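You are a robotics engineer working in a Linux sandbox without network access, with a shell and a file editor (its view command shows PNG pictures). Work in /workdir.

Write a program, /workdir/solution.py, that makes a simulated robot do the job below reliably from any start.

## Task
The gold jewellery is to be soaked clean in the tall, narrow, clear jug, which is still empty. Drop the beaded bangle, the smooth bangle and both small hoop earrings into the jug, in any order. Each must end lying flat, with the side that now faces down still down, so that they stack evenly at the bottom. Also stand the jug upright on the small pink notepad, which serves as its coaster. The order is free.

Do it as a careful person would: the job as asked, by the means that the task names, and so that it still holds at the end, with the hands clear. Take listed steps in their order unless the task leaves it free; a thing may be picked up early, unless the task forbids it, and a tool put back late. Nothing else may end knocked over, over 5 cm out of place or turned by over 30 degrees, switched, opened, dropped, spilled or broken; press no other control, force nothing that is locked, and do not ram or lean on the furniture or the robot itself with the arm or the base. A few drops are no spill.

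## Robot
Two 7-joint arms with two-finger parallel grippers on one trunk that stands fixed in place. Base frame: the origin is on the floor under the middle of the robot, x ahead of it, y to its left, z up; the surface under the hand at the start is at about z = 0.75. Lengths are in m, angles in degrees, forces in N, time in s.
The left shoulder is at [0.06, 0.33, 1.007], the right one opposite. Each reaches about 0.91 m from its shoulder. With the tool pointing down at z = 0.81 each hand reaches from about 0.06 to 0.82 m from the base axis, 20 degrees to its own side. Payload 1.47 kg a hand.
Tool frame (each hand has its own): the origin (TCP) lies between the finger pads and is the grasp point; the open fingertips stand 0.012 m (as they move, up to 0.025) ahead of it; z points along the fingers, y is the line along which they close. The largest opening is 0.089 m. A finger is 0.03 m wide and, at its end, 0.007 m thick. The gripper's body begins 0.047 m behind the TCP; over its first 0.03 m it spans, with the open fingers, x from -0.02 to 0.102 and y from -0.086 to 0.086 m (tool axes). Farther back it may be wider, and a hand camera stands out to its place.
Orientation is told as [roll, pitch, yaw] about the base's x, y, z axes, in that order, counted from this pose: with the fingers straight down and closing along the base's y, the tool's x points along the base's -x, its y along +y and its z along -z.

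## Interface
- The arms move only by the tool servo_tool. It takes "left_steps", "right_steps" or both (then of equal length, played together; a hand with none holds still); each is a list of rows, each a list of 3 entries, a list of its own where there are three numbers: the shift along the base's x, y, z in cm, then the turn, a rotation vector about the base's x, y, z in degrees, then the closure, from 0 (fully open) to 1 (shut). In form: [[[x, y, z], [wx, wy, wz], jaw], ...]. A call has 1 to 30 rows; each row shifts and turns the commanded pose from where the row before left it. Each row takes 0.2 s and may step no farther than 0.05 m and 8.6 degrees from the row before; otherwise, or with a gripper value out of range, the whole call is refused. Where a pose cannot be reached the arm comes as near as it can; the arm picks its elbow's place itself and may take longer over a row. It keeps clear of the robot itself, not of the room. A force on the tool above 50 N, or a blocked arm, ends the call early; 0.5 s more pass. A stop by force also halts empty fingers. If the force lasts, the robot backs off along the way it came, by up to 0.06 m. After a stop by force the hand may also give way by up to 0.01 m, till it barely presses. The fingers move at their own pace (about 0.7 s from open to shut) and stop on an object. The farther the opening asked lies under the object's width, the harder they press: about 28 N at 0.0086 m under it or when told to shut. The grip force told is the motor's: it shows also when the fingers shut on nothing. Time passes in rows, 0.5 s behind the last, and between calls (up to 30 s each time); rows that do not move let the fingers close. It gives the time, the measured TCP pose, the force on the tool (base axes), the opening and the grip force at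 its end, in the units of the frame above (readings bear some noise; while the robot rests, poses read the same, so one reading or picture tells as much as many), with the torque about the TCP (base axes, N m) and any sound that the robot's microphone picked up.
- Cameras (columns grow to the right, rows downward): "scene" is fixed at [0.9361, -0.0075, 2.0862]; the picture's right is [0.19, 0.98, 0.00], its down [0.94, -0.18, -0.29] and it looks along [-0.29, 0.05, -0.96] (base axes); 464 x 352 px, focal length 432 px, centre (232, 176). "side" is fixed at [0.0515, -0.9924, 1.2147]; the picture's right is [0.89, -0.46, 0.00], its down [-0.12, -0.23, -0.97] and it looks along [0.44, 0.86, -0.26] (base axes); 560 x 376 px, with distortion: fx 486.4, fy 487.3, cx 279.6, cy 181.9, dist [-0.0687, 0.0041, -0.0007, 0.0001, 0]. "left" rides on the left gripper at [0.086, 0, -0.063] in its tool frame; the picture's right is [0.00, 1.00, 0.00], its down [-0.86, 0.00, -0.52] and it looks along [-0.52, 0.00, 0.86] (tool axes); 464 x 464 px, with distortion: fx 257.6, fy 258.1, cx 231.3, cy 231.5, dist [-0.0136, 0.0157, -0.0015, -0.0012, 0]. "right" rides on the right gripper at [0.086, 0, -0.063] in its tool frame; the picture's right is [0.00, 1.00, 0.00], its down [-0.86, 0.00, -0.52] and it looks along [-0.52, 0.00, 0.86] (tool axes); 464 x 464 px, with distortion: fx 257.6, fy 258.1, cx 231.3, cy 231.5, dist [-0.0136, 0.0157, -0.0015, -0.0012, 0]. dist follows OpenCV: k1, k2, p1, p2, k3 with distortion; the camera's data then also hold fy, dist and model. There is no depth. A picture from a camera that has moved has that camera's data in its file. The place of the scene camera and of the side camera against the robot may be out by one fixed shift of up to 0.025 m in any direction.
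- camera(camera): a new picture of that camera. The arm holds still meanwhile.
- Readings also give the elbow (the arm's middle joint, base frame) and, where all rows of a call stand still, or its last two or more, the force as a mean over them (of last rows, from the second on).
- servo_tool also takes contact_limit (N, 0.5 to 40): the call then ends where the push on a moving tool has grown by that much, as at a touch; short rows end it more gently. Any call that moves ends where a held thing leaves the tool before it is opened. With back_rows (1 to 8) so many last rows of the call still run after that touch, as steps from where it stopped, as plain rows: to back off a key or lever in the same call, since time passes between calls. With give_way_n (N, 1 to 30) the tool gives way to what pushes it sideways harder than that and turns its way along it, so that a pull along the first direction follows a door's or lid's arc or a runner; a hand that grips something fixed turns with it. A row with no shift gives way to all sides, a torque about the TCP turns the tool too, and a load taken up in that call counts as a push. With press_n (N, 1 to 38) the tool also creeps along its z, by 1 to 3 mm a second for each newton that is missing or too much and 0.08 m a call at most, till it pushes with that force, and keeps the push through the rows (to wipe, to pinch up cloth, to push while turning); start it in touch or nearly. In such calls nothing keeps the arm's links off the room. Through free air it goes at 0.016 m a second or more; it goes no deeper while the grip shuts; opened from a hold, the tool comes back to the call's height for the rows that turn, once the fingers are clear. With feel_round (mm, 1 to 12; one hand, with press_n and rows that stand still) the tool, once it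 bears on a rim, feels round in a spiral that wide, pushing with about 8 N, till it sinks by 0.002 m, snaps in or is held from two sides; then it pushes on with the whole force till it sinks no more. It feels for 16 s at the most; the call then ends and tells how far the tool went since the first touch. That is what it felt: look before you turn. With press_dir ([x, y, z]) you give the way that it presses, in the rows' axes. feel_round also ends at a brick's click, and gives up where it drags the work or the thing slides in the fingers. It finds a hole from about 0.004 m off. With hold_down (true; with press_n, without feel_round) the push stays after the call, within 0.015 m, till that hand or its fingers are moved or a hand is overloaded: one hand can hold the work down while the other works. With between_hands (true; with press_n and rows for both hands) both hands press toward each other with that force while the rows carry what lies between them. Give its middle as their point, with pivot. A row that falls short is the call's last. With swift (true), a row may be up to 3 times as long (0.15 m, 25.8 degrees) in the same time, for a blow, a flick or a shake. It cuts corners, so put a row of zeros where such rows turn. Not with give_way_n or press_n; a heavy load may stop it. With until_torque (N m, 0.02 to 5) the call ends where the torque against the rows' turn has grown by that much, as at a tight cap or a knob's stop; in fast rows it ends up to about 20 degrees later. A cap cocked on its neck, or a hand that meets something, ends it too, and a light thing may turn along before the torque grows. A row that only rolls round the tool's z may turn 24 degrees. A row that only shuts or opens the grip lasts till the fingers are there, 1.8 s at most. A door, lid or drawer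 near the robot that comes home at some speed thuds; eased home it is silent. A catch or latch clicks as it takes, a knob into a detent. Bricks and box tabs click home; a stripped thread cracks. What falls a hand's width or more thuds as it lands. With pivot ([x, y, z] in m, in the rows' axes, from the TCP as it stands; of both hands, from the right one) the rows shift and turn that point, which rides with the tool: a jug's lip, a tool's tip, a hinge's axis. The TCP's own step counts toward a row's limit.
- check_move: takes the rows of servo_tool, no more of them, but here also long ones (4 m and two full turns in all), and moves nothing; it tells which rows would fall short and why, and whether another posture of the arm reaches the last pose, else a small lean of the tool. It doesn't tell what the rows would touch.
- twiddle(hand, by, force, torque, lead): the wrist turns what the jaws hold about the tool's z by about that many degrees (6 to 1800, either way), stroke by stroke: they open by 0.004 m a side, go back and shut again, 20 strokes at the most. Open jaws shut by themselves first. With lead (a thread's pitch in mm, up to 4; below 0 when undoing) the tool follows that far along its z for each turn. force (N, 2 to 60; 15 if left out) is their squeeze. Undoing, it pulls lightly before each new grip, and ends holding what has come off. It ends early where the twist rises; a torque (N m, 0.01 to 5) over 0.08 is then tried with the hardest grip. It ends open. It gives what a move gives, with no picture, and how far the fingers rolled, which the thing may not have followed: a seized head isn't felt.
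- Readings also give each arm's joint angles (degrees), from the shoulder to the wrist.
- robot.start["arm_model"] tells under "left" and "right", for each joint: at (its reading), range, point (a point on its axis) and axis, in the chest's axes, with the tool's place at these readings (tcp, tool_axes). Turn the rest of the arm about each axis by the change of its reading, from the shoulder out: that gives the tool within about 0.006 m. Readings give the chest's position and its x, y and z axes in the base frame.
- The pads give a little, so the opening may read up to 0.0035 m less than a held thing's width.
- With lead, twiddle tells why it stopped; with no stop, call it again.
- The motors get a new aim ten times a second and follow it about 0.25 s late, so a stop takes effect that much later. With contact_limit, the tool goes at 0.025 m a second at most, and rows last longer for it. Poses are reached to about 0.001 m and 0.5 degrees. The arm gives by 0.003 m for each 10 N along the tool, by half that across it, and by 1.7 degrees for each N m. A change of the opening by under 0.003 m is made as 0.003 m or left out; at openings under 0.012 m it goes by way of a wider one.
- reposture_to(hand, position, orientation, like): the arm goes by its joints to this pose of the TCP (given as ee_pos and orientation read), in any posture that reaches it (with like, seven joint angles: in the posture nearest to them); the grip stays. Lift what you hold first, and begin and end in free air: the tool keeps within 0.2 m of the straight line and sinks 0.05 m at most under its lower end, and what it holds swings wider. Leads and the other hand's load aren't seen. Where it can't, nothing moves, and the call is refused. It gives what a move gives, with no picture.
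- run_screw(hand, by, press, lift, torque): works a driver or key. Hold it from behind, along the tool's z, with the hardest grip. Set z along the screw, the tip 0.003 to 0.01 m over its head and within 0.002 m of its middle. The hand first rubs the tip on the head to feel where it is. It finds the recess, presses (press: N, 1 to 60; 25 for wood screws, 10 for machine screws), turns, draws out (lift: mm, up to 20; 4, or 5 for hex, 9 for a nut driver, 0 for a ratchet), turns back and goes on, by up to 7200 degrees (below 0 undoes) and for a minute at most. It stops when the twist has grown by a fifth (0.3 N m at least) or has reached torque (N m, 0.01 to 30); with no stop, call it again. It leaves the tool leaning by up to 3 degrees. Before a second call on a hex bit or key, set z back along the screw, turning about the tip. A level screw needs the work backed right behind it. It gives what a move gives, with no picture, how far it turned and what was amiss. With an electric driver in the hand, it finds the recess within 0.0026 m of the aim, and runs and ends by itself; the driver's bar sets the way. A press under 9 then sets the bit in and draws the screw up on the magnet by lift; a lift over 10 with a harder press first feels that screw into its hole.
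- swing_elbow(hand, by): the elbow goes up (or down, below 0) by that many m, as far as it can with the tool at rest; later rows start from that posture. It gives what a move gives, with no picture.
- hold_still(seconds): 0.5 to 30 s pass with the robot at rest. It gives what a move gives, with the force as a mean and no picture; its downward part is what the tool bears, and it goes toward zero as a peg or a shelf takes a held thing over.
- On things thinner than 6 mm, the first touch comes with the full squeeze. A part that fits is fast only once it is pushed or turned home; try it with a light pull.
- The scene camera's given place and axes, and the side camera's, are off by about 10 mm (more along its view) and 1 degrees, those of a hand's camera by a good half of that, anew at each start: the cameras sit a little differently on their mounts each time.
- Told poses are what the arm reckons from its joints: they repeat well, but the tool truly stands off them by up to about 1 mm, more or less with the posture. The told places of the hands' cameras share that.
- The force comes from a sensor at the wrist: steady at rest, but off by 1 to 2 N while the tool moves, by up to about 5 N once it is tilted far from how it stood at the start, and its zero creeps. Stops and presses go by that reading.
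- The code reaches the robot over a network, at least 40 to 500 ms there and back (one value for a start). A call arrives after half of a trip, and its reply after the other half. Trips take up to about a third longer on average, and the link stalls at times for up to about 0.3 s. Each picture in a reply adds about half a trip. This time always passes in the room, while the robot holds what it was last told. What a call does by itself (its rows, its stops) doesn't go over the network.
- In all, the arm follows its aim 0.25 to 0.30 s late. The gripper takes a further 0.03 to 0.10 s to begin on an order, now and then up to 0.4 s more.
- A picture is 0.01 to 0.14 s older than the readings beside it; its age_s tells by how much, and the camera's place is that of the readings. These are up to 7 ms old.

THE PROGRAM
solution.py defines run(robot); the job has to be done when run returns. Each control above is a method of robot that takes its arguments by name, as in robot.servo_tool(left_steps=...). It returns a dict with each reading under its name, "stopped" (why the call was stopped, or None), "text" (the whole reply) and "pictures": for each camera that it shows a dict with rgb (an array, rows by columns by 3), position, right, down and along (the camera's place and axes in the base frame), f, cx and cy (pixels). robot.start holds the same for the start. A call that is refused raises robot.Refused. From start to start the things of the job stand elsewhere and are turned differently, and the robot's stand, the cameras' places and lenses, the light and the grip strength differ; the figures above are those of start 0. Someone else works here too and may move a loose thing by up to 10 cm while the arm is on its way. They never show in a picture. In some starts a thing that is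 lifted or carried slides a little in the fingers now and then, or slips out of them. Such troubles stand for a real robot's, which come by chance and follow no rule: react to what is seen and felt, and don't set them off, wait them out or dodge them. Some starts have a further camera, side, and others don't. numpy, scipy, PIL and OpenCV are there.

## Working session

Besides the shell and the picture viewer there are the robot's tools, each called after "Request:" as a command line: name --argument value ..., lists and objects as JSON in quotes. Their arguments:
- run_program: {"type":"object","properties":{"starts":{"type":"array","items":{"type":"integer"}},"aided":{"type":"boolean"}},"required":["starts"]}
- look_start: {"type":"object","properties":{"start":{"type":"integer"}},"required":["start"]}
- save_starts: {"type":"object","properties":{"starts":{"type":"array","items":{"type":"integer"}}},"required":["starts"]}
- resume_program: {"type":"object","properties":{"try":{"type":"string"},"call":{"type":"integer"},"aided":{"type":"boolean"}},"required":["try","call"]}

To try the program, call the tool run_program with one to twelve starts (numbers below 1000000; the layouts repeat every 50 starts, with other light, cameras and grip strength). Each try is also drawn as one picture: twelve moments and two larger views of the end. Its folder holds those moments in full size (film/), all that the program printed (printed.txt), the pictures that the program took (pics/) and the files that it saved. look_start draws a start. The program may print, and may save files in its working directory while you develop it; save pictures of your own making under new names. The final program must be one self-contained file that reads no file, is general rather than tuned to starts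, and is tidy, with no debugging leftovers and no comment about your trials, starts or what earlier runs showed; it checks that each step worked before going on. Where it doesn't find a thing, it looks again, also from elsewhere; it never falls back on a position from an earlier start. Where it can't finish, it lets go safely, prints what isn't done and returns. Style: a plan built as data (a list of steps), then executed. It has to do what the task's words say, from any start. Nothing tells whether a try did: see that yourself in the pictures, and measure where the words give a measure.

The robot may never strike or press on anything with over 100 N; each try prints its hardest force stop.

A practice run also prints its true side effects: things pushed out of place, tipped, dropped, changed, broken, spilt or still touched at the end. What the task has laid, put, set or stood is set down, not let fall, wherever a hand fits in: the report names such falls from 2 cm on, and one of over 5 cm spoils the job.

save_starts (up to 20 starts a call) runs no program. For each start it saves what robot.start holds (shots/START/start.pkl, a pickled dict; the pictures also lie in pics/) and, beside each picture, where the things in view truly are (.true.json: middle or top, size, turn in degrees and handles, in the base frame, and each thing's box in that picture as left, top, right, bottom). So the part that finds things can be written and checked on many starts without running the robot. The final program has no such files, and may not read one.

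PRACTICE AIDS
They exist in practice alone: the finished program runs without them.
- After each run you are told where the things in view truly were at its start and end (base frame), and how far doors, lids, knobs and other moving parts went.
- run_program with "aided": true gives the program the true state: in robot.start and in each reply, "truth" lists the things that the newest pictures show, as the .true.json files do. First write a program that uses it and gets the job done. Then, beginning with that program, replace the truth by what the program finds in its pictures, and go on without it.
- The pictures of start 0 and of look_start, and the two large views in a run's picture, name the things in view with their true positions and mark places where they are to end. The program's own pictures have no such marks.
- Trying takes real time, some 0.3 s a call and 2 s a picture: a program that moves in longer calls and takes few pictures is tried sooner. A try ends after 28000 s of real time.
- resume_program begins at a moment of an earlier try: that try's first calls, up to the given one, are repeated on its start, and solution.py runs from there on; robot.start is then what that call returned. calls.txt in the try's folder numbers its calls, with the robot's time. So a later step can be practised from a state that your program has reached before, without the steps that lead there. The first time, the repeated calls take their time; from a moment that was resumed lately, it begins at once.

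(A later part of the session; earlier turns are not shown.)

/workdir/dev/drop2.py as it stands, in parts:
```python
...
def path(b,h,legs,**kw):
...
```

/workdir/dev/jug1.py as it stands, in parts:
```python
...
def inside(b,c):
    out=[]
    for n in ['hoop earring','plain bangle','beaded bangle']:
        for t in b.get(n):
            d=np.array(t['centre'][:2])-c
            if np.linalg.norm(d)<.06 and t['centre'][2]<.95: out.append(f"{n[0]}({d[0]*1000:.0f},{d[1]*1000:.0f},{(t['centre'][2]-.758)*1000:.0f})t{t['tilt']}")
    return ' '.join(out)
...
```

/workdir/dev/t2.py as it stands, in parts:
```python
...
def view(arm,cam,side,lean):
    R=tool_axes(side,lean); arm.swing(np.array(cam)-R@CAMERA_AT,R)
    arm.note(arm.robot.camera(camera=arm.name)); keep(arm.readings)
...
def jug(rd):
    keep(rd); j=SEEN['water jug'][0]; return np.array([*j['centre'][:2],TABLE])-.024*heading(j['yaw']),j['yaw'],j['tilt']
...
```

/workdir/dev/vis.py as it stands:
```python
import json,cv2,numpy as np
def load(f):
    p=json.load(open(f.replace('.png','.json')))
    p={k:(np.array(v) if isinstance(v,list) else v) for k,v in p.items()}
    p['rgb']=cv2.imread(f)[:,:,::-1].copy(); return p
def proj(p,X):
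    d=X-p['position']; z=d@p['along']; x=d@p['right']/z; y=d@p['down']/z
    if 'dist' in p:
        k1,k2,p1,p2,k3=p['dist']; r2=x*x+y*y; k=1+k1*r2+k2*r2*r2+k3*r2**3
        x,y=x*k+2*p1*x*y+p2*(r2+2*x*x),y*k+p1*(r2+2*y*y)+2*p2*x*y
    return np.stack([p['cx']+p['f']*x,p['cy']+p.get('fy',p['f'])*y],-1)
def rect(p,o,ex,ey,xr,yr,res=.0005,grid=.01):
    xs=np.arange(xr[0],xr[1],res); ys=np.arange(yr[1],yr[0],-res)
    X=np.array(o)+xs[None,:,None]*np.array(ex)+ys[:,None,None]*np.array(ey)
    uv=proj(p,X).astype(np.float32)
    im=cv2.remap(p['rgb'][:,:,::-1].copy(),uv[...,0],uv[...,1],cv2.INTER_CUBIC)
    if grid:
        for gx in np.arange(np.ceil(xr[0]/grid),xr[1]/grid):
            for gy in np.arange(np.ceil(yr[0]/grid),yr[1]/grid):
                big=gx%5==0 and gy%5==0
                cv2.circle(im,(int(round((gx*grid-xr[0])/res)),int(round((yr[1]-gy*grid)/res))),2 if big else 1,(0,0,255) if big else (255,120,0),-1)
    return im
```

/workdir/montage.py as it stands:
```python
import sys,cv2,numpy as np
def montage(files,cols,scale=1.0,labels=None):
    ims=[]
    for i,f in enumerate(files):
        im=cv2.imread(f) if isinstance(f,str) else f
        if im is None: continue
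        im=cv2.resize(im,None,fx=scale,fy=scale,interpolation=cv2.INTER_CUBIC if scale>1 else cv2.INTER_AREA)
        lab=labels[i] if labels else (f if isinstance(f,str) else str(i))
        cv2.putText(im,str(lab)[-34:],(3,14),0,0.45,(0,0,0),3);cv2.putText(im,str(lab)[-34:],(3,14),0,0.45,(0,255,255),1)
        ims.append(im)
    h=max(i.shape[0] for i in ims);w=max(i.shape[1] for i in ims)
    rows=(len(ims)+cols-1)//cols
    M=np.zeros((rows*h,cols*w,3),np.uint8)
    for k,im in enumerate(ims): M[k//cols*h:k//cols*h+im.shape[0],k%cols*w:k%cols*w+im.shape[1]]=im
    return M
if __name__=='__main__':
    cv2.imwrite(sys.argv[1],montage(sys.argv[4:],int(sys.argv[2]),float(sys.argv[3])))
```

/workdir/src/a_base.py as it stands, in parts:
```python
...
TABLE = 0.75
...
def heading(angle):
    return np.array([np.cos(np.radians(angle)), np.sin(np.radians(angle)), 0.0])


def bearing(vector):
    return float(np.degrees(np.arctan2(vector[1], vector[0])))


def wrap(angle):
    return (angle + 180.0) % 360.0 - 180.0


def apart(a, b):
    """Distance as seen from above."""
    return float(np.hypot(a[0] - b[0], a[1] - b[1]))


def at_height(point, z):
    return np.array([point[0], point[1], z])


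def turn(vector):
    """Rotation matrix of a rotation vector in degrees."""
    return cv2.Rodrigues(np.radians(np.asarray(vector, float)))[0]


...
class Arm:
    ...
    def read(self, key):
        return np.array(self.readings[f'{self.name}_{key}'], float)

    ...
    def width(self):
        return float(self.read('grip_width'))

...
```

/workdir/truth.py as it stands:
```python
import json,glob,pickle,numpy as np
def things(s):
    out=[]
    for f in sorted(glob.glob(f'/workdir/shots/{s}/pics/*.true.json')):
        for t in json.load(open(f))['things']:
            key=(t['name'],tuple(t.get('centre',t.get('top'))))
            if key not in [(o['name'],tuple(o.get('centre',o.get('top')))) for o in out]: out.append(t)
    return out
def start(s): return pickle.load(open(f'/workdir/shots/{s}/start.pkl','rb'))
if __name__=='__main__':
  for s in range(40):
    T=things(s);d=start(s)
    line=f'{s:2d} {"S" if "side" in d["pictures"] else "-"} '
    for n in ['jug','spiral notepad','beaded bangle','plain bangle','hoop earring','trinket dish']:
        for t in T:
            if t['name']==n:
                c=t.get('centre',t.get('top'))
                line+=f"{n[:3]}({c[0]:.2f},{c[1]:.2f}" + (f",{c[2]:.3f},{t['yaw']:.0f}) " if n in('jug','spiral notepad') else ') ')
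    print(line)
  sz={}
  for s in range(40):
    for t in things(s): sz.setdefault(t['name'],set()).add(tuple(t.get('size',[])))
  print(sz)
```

View /workdir/pics/m0.png

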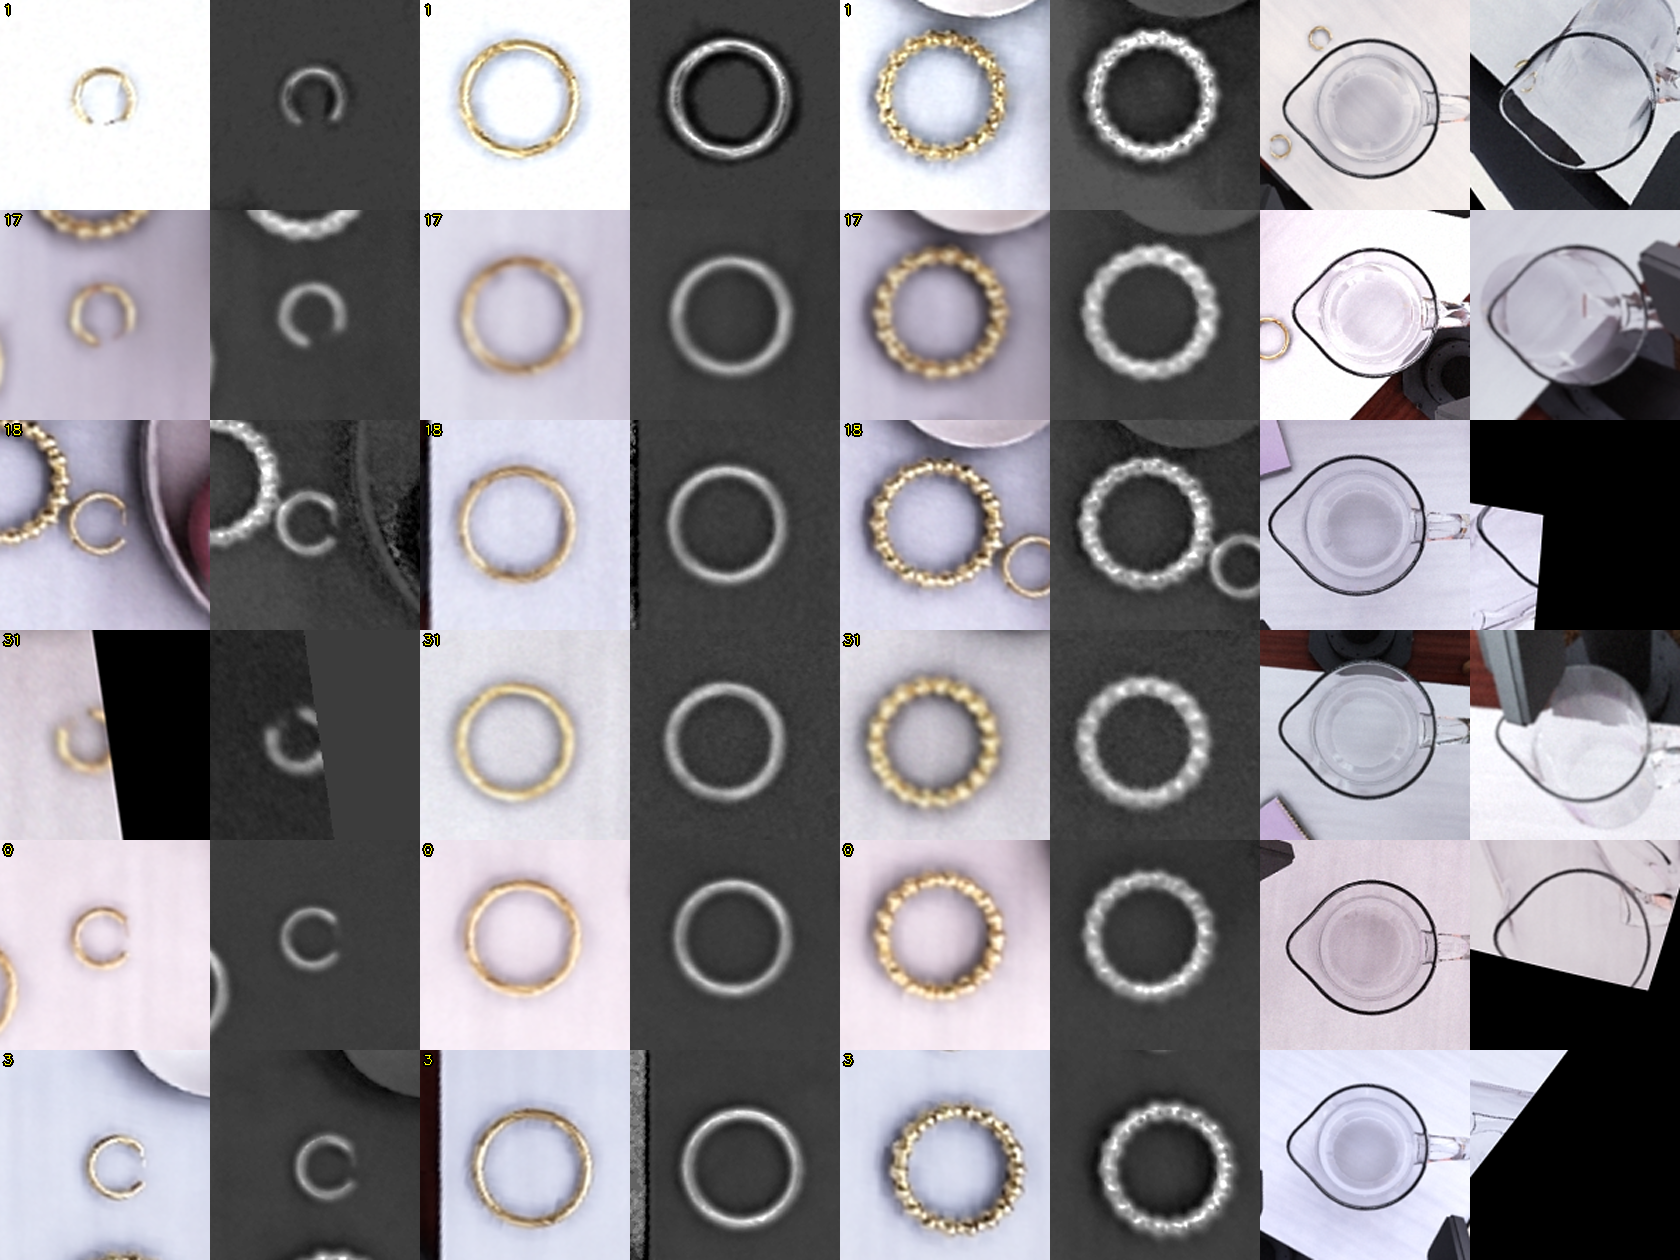

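View /workdir/pics/close.png

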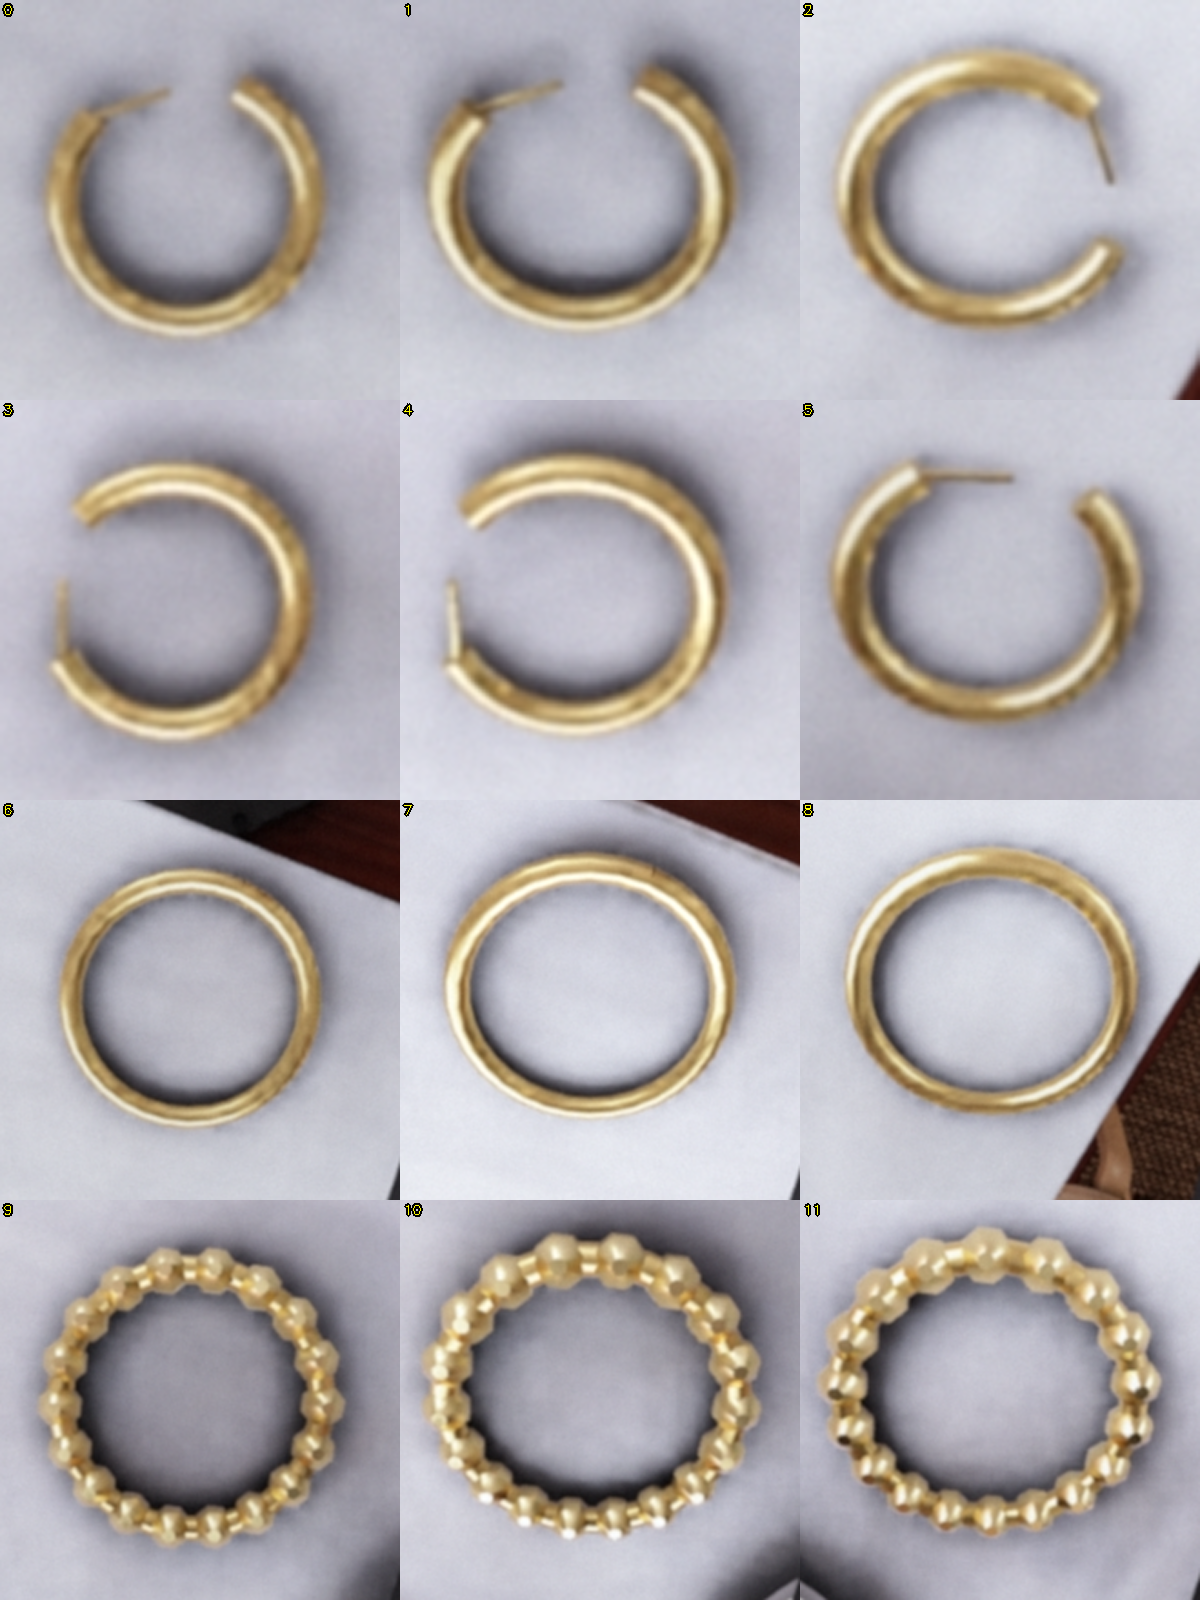

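```bash
cd /workdir; cat > dev/f2.py <<'E'
import sys,glob; sys.path[:0]=['/workdir','/workdir/dev']
import numpy as np,cv2
from vis import load,proj
from truth import things
from scipy.optimize import least_squares
A=np.radians(np.arange(0,360,3)); rs=np.arange(.035,.075,.00025); out=[]
for s in [0,1,3,7,11,18,22,25,31,34,4]:
    fs=[f for f in sorted(glob.glob(f'runs/027_start{s}/pics/*.png')) if '000_' not in f]
    j=[t for t in things(s) if t['name']=='water jug'][0]; a=np.radians(j['yaw']); c=np.array([*j['centre'][:2],.96])-.024*np.array([np.cos(a),np.sin(a),0])
    p=load(fs[5]); g=cv2.GaussianBlur(p['rgb'].mean(2).astype(np.float32),(0,0),1.5)
    for it in range(3):
        D=np.stack([np.cos(A+a),np.sin(A+a),0*A],1); uv=proj(p,c+rs[None,:,None]*D[:,None]).astype(np.float32)
        r=rs[cv2.remap(g,uv[...,0],uv[...,1],1).argmin(1)]; m=np.abs(np.degrees(A)-180)>70
        x=least_squares(lambda x:(x[0]+D[m,:2]@x[1:]-r[m])*1000,[.048,0,0],loss='cauchy',f_scale=.3).x; c[:2]+=x[1:]
    out.append(r/x[0]); print(s,round(x[0]*1000,1),end='; ')
r=np.median(out,0); print(); print([(int(np.degrees(a)+.5)-180,round(v*48,1)) for a,v in zip(A,r)][::2])
E
python3 dev/f2.py | sed 's/np.float64//g'
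```

```text
0 47.0; 1 48.7; 3 43.9; 7 47.9; 11 48.3; 18 48.9; 22 48.4; 25 46.0; 31 48.6; 34 49.3; 4 47.4; 
[(-180, (47.6)), (-174, (47.9)), (-168, (47.3)), (-162, (47.9)), (-156, (48.1)), (-150, (48.0)), (-144, (48.1)), (-138, (48.1)), (-132, (47.9)), (-126, (48.0)), (-120, (48.1)), (-114, (48.0)), (-108, (48.0)), (-102, (48.1)), (-96, (48.1)), (-90, (48.2)), (-84, (48.1)), (-78, (48.1)), (-72, (48.0)), (-66, (48.0)), (-60, (48.1)), (-54, (48.1)), (-48, (48.1)), (-42, (48.2)), (-36, (48.4)), (-30, (49.3)), (-24, (50.9)), (-18, (53.6)), (-12, (56.9)), (-6, (59.6)), (0, (60.6)), (6, (59.1)), (12, (56.3)), (18, (53.2)), (24, (50.6)), (30, (48.9)), (36, (48.1)), (42, (47.8)), (48, (47.8)), (54, (47.8)), (60, (47.8)), (66, (47.8)), (72, (47.8)), (78, (47.9)), (84, (47.8)), (90, (47.9)), (96, (47.9)), (102, (47.9)), (108, (48.1)), (114, (48.0)), (120, (48.0)), (126, (48.1)), (132, (48.3)), (138, (48.1)), (144, (48.1)), (150, (48.3)), (156, (48.1)), (162, (48.0)), (168, (47.4)), (174, (47.8))]
```

```bash
cd /workdir; cat > src/b_vision.py <<'E'

# ---------------------------------------------------------------- things

@dataclass(frozen=True)
class Ring:
    """A kind of jewellery: the radius of its middle line, its outer radius and its thickness."""
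    name: str
    radius: float
    outer: float
    thick: float


EARRING = Ring('hoop earring', 0.0167, 0.0190, 0.0046)
SMOOTH = Ring('smooth bangle', 0.0328, 0.0360, 0.0070)
BEADED = Ring('beaded bangle', 0.0355, 0.0415, 0.0120)

RIM_Z = TABLE + 0.21
RIM_RADIUS = 0.048
JUG_FLOOR = TABLE + 0.008
PAD_HALF = (0.0625, 0.044)
PAD_Z = TABLE + 0.009


@dataclass(eq=False)
class Thing:
    """A thing as seen. It faces the way of an earring's gap, the jug's handle or the pad's length."""
    kind: object
    centre: np.ndarray
    facing: float = 0.0
    quality: float = 1.0
    sightings: list = field(default_factory=list)


# ---------------------------------------------------------------- pictures

class View:
    """A hand camera's picture, with the colour maps that things are found in."""

    def __init__(self, picture, mount):
        self.picture, self.mount = picture, mount
        self.told_axes = np.column_stack([picture[key] for key in ('right', 'down', 'along')])
        rgb = cv2.GaussianBlur(np.asarray(picture['rgb'], np.float32), (0, 0), 0.6)
        self.light = rgb.mean(axis=2)
        plain = np.ptp(rgb, axis=2) < 0.2 * self.light
        white = rgb[plain & (self.light >= np.percentile(self.light[plain], 60))]
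        self.white = float(np.median(white))
        red, green, blue = (rgb / np.median(white, axis=0)).transpose(2, 0, 1)
        self.gold = (np.minimum(red, green) - blue) / (green + blue + 0.15)
        self.lilac = (np.minimum(red, blue) - green) / (green + 0.15)
        self.tint = (red - blue) / (red + blue + 0.15)

    def pose(self, mount=None):
        mount = self.mount if mount is None else mount
        return self.picture['position'] + self.told_axes @ mount[:3], self.told_axes @ turn(mount[3:])

    def ray(self, points, mount=None):
        position, axes = self.pose(mount)
        local = (points - position) @ axes
        return local[..., :2] / np.maximum(local[..., 2:], 1e-3)

    def pixel_size(self, point):
        return float(np.linalg.norm(point - self.pose()[0]) / self.picture['f'])

    def sample(self, image, points):
        """The image's values at an array (rows, columns, 3) of places; NaN outside the picture."""
        lens = self.picture
        x, y = np.clip(self.ray(points), -2, 2).transpose(2, 0, 1)
        k1, k2, p1, p2, k3 = lens.get('dist', np.zeros(5))
        r2 = x * x + y * y
        radial = np.where(r2 < 2.5, 1 + r2 * (k1 + r2 * (k2 + r2 * k3)), 10)
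        u = lens['cx'] + lens['f'] * (x * radial + 2 * p1 * x * y + p2 * (r2 + 2 * x * x))
        v = lens['cy'] + lens.get('fy', lens['f']) * (y * radial + p1 * (r2 + 2 * y * y) + 2 * p2 * x * y)
        return cv2.remap(image.astype(np.float32), u.astype(np.float32), v.astype(np.float32),
                         cv2.INTER_LINEAR, borderValue=np.nan)

    def dark_lines(self, point):
        """How much darker than its surroundings each line as thin as the jug's rim is."""
        size = 2 * int(0.005 / self.pixel_size(point)) + 3
        around = cv2.morphologyEx(self.light, cv2.MORPH_CLOSE,
                                  cv2.getStructuringElement(cv2.MORPH_ELLIPSE, (size, size)))
        return (around - self.light) / (around + 0.25 * self.white)


def level_grid(centre, half, cell):
    """A square of level places round a centre: rows run along x, columns along y."""
    steps = np.arange(-round(half / cell), round(half / cell) + 1) * cell
    return centre + np.stack(np.meshgrid(steps, steps, [0.0], indexing='ij'), -1)[:, :, 0]


def polar_patch(half, cell):
    """Distance and bearing of each cell of a square patch from its middle."""
    patch = level_grid(np.zeros(3), half, cell)
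    return np.hypot(patch[..., 0], patch[..., 1]), np.degrees(np.arctan2(patch[..., 1], patch[..., 0]))


def contrast(image, inside, outside):
    """At every cell, the image's mean under one mask less its mean under another."""
    return cv2.filter2D(np.nan_to_num(image), -1, (inside / inside.sum() - outside / outside.sum()).astype(np.float32))


def peaks(score, least, spacing, count):
    cells = np.argwhere((score >= least) & (score == ndimage.maximum_filter(score, spacing)))
    return sorted(map(tuple, cells), key=lambda cell: -score[cell])[:count]


ANGLES = np.arange(0.0, 360.0, 5.0)
SPOKES = np.array([heading(angle) for angle in ANGLES])


def fit_outline(view, image, outline, guess, reaches, least):
    """Fit an outline, given as a function of its parameters, to a ridge in an image.

    Gives the parameters and, at each of the outline's points, the ridge's strength and width;
    the strength is zero where no ridge lies on the outline.
    """
    guess = np.array(guess, float)
    for reach in reaches:
        points = outline(guess)
        steps = np.linspace(-reach, reach, 41)
        profile = view.sample(image, points[:, None] + steps[None, :, None] * SPOKES[:, None])
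        profile = np.nan_to_num(profile - np.percentile(profile, 15, axis=1, keepdims=True))
        strength = profile.max(axis=1)
        weight = np.clip(profile / (strength[:, None] + 1e-6) - 0.3, 0, 0.3) / 0.3
        seen = (strength > least) & (weight[:, [0, -1]].max(axis=1) < 0.9)
        if seen.sum() < 12:
            return guess, np.zeros(len(ANGLES)), np.zeros(len(ANGLES))
        ridge = points + SPOKES * (weight @ steps / (weight.sum(axis=1) + 1e-6))[:, None]
        eye = view.pose()[0]

        def misses(parameters):
            model = outline(parameters)
            on_level = eye + (ridge - eye) * ((model[:, 2] - eye[2]) / (ridge[:, 2] - eye[2]))[:, None]
            return np.sum((on_level - model) * SPOKES, axis=1)

        slack = max(0.0005, 0.4 * view.pixel_size(points[0]))
        guess = least_squares(lambda p: misses(p)[seen] / slack, guess, loss='cauchy', x_scale='jac').x
    on_outline = seen & (np.abs(misses(guess)) < 3 * slack)
    return guess, strength * on_outline, weight.sum(axis=1) * (steps[1] - steps[0])


def gap_of(strength):
    """The bearing of the widest weak stretch of a ring."""
    filled = np.minimum(strength / (np.percentile(strength, 70) + 1e-6), 0.7)
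    smooth = ndimage.uniform_filter1d(filled, 15, mode='wrap')
    return bearing(np.maximum(smooth.min() + 0.12 - smooth, 0) @ SPOKES)


def fit_ring(view, kind, centre):
    """The ring of about this size that lies near a place, or None."""
    blur = view.pixel_size(centre)
    reach = kind.outer - kind.radius + 0.003 + 1.5 * blur
    (x, y, radius), strength, width = fit_outline(
        view, view.gold, lambda p: at_height(p, centre[2]) + p[2] * SPOKES,
        [*centre[:2], kind.radius], [reach + 0.002, reach, reach], 0.025)
    share = np.mean(strength > 0)
    if share < (0.6 if kind is EARRING else 0.7) or abs(radius / kind.radius - 1) > 0.16:
        return None
    if kind is not EARRING:
        outer = radius + np.median(width[strength > 0]) / 2
        kind = BEADED if outer > (SMOOTH.outer + BEADED.outer) / 2 else SMOOTH
    return Thing(kind, np.array([x, y, centre[2]]), gap_of(strength), share)


def find_rings(view, around, half, floor=TABLE):
    """The pieces of jewellery that lie within a square."""
    found, cell = [], 0.002
    for kind in (BEADED, EARRING):
        grid = level_grid(at_height(around, floor + (0.005 if kind is BEADED else 0.0023)), half, cell)
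        distance = np.abs(polar_patch(kind.outer + 0.01, cell)[0] - kind.radius + 0.001)
        score = contrast(np.clip(view.sample(view.gold, grid), -0.03, 0.12),
                         distance < 0.003, (distance > 0.006) & (distance < 0.011))
        for place in peaks(score, 0.015, 9, 8):
            ring = fit_ring(view, kind, grid[place])
            if ring and kind is BEADED:
                ring = fit_ring(view, ring.kind, at_height(ring.centre, floor + ring.kind.thick / 2))
            if ring and all(apart(ring.centre, other.centre) > 0.008 for other in found):
                hole = ring.centre + 0.4 * ring.kind.radius * SPOKES[None]
                if np.median(view.sample(view.light, hole)) > 0.4 * view.white:
                    found.append(ring)
    return found


def rim_radius(angles, handle):
    """The rim is round but for the spout, which lies opposite the handle."""
    return RIM_RADIUS + 0.0125 * np.exp(-(wrap(angles - handle - 180) / 19.5) ** 2)


def find_jug(view, around, half, least=0.6):
    """The jug whose rim is centred within a square, or None."""
    cell = 0.002
    grid = level_grid(at_height(around, RIM_Z), half + 0.07, cell)
    lines = view.dark_lines(at_height(around, RIM_Z))
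    flat = np.minimum(view.sample(lines, grid), 0.3)
    distance, angles = polar_patch(0.07, cell)
    handles = np.arange(0, 360, 15)
    offs = [np.abs(distance - rim_radius(angles, handle)) for handle in handles]
    scores = np.array([contrast(flat, off < 0.0022, (off > 0.005) & (off < 0.009)) for off in offs])
    found = []
    for place in peaks(scores.max(axis=0), 0.04, 9, 3):
        (x, y, size, handle), strength, _ = fit_outline(
            view, lines, lambda p: at_height(p, RIM_Z) + (p[2] * rim_radius(ANGLES, p[3]))[:, None] * SPOKES,
            [*grid[place][:2], 1, handles[scores[:, place[0], place[1]].argmax()]], [0.008, 0.006, 0.005], 0.12)
        if abs(size - 1) < 0.12:
            found.append(Thing('jug', np.array([x, y, RIM_Z]), wrap(handle), np.mean(strength > 0)))
    return max((jug for jug in found if jug.quality > least), key=lambda jug: jug.quality, default=None)


def find_pad(view, around, half):
    """The pink notepad, if it lies within a square and is in full view; else None."""
    def masks(cell, facing):
        distance, angles = polar_patch(0.095, cell)
        along, across = distance * np.cos(np.radians(angles - facing)), distance * np.sin(np.radians(angles - facing))
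        beyond = np.maximum(np.abs(along) - PAD_HALF[0], np.abs(across) - PAD_HALF[1])
        return (beyond < 0) & (beyond > -0.012), (beyond > 0) & (beyond < 0.012)

    def search(centre, reach, cell, facings, count):
        grid = level_grid(at_height(centre, PAD_Z), reach + 0.095, cell)
        flat = np.clip(view.sample(view.lilac, grid), 0, 0.2)
        scores = np.array([contrast(flat, *masks(cell, facing)) for facing in facings])
        return [(grid[place], facings[scores[:, place[0], place[1]].argmax()])
                for place in peaks(scores.max(axis=0), 0.015, 15, count)]

    found = []
    for rough, rough_facing in search(around, half, 0.004, np.arange(0, 180, 10), 3):
        for centre, facing in search(rough, 0.008, 0.0015, rough_facing + np.arange(-8, 9, 2), 1):
            flat = view.sample(view.lilac, level_grid(centre, 0.095, 0.003))
            distance, angles = polar_patch(0.095, 0.003)
            edge, beyond = masks(0.003, facing)
            sides = [np.abs(wrap(angles - facing - side)) < 45 for side in (0, 90, 180, 270)]
            steps = [np.median(flat[edge & side]) - np.median(flat[beyond & side]) for side in sides]
            middle = np.percentile(flat[distance < 0.04], 25) - np.median(flat[beyond])
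            if np.min(steps) > 0.02 and middle > 0.02:
                found.append(Thing('pad', centre, float(facing), min(*steps, middle)))
    return max(found, key=lambda pad: pad.quality, default=None)

E
cat > dev/v1.py <<'E'
import sys,glob,time; sys.path[:0]=['/workdir','/workdir/dev']
from vis import load
from truth import things
exec(open('src/a_base.py').read()+open('src/b_vision.py').read())
NAME={'hoop earring':EARRING,'plain bangle':SMOOTH,'beaded bangle':BEADED}
t0=time.time()
for s in [0,1,3,7,11,17,18,22,25,31,34,4]:
    fs=[f for f in sorted(glob.glob(f'runs/027_start{s}/pics/*.png')) if '000_' not in f][:6]; T=things(s); line=f'{s:2d}'
    for f in fs:
        v=View(load(f),np.zeros(6)); line+=' | '
        for r in find_rings(v,[.55,.1],.4):
            t=min([t for t in T if t['name'] in NAME],key=lambda t:apart(t['centre'],r.centre)); d=apart(t['centre'],r.centre)
            line+=r.kind.name[0]+('' if d<.025 and NAME[t['name']] is r.kind else f'!{r.centre[:2].round(2)}')+(f'?{wrap(r.facing-t["yaw"]):.0f}' if r.kind is EARRING and abs(wrap(r.facing-t["yaw"]))>15 else '')
        j=find_jug(v,[.5,-.05],.3); t=[t for t in T if t['name']=='water jug'][0]
        if j: line+=f' J{apart(j.centre,np.array(t["centre"])-.024*heading(t["yaw"]))*1000:.0f},{wrap(j.facing-t["yaw"]):.0f},q{j.quality*10:.0f}'
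        j=find_pad(v,[.7,0],.3); t=[t for t in T if t['name']=='spiral notepad'][0]
        if j: line+=f' P{apart(j.centre,t["centre"])*1000:.0f},{wrap(2*(j.facing-t["yaw"]))/2:.0f},q{j.quality*100:.0f}'
    print(line)
print((time.time()-t0)/72)
E
python3 dev/v1.py
```

```text
 0 | s![0.64 0.21]shh J6,-1,q6 | s![0.64 0.2 ]shh | s![0.63 0.21]shh | hh J10,0,q9 | s![0.64 0.2 ]h J5,-0,q10 P6,0,q3 | s![0.64 0.2 ]h J4,-0,q10 P3,0,q3
 1 | s![0.47 0.33]h J7,1,q7 P11,0,q4 | s![0.47 0.32]hh?56 J7,42,q6 P4,0,q2 | s![0.47 0.33]shh | bhh![0.28 0.36]?-99 P7,0,q4 | h P7,0,q4 | s![0.47 0.32]shh J4,-0,q10
 3 | s![0.64 0.19]shh | s![0.64 0.2 ]shh | s![0.65 0.19]shh | h![0.64 0.25]h?37 J7,33,q8 | s![0.65 0.19]hh P3,0,q4 | h
 7 | s![0.43 0.23]shh P12,0,q9 | s![0.42 0.23]shh | s![0.43 0.24]shh | s![0.43 0.23]shh P5,0,q9 | hh P2,0,q8 | s![0.42 0.24]shh J5,0,q8
11 | s![0.56 0.19]shh | s![0.55 0.19]shh | s![0.56 0.19]shh | s![0.56 0.19]sh J3,0,q10 | s![0.56 0.2 ]shh J3,-0,q10 | s J4,-0,q10
17 | s![0.62 0.33]shh J1,0,q7 P2,0,q7 | bshh J3,0,q8 | s![0.62 0.33]shh J5,1,q6 | bsh J5,2,q7 | h P17,-2,q6 | s![0.61 0.31]hh J6,-1,q9
18 | s![0.67 0.28]sh?154h | s![0.68 0.28]sh?146h | s![0.67 0.28]sh?146h | sh | s![0.68 0.29]shh J6,-1,q10 |  J6,-1,q10 P5,-2,q3
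22 | s![0.62 0.25]shh J3,-114,q7 | bsh?-62h J7,-2,q8 | bshh | hh | s![0.63 0.26]h J9,2,q9 P13,1,q7 | s![0.62 0.26]shh J9,0,q10
25 | s![0.6  0.15]shh J10,-0,q10 | s![0.61 0.15]shh | s![0.6  0.15]shh | hh | s![0.61 0.14]h J11,0,q10 P1,0,q7 | s![0.61 0.15]h J10,-0,q10
31 | s![0.59 0.31]shh P5,0,q7 | s![0.6 0.3]shh J4,-0,q7 P3,0,q6 | s![0.59 0.3 ]sh J7,1,q6 | bshh J5,-2,q6 P5,0,q9 | h P1,0,q9 | s![0.59 0.3 ]sh J5,-1,q8 P5,0,q9
34 | s![0.41 0.24]h P202,44,q8 | s![0.4  0.25]hh P7,2,q3 | s![0.42 0.25]shh | bshh | h P4,0,q8 |  J2,-1,q10
 4 | s![0.61 0.23]shh J5,-1,q10 | s![0.6  0.22]shh | s![0.6  0.23]shh | sh | s![0.6  0.23]s J2,0,q9 P8,-1,q11 | s![0.6  0.23]shh?-83 J6,-0,q10
3.807443254523807
```

```bash
cd /workdir; cat > dev/v2.py <<'E'
import sys,glob,time; sys.path[:0]=['/workdir','/workdir/dev']
from vis import load
from truth import things
from montage import montage
exec(open('src/a_base.py').read()+open('src/b_vision.py').read())
ims=[];st={'plain bangle':[],'beaded bangle':[],'hoop earring':[]}
for s in [0,1,3,11,17,18,22,34]:
    fs=[f for f in sorted(glob.glob(f'runs/027_start{s}/pics/*.png')) if '000_' not in f][:6]; T=things(s)
    t=[t for t in T if t['name']=='spiral notepad'][0]
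    for k in (0,4,5):
        v=View(load(fs[k]),np.zeros(6)); g=level_grid(at_height(t['centre'],PAD_Z),.1,.0015)
        ims.append(np.nan_to_num(np.dstack([v.sample(v.picture['rgb'][...,c],g) for c in (2,1,0)])).astype(np.uint8))
        ims.append(cv2.cvtColor(np.clip(np.nan_to_num(v.sample(v.lilac,g))*1000+40,0,255).astype(np.uint8),8))
    for f in fs:
        v=View(load(f),np.zeros(6))
        for t in T:
            if t['name'] in st:
                r0=.0167 if t['name'][0]=='h' else .034
                p,sg,w=fit_outline(v,v.gold,lambda p:at_height(p,.754)+p[2]*SPOKES,[*t['centre'][:2],r0],[.012,.012,.011,.011],.025)
                if (sg>0).mean()>.7: st[t['name']].append((p[2]*1000,np.median(w[sg>0])*1000,v.pixel_size(np.array(t['centre']))*1000))
for k,v in st.items(): print(k,np.percentile(v,[0,10,50,90,100],axis=0).T.round(1).tolist())
cv2.imwrite('pics/m0.png',montage(ims,12,1,['']*len(ims)))
import cProfile,pstats
v=View(load(fs[0]),np.zeros(6))
for n,fn in [('rings',lambda:find_rings(v,[.55,.1],.4)),('jug',lambda:find_jug(v,[.5,-.05],.3)),('pad',lambda:find_pad(v,[.7,0],.3))]:
    t=time.time(); fn(); print(n,time.time()-t)
E
python3 dev/v2.py
```

```text
plain bangle [[29.5, 29.9, 30.6, 31.3, 32.0], [6.1, 6.4, 7.2, 8.7, 10.5], [1.6, 1.7, 1.9, 2.4, 3.1]]
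beaded bangle [[31.5, 31.8, 32.6, 33.5, 34.1], [8.1, 8.7, 10.3, 11.7, 12.8], [1.6, 1.7, 1.9, 2.4, 2.8]]
hoop earring [[14.7, 15.3, 15.7, 16.0, 16.3], [5.0, 5.7, 6.7, 8.0, 10.3], [1.6, 1.7, 1.9, 2.2, 3.0]]
rings 0.34885263442993164
jug 1.6418240070343018
pad 0.5474047660827637
```

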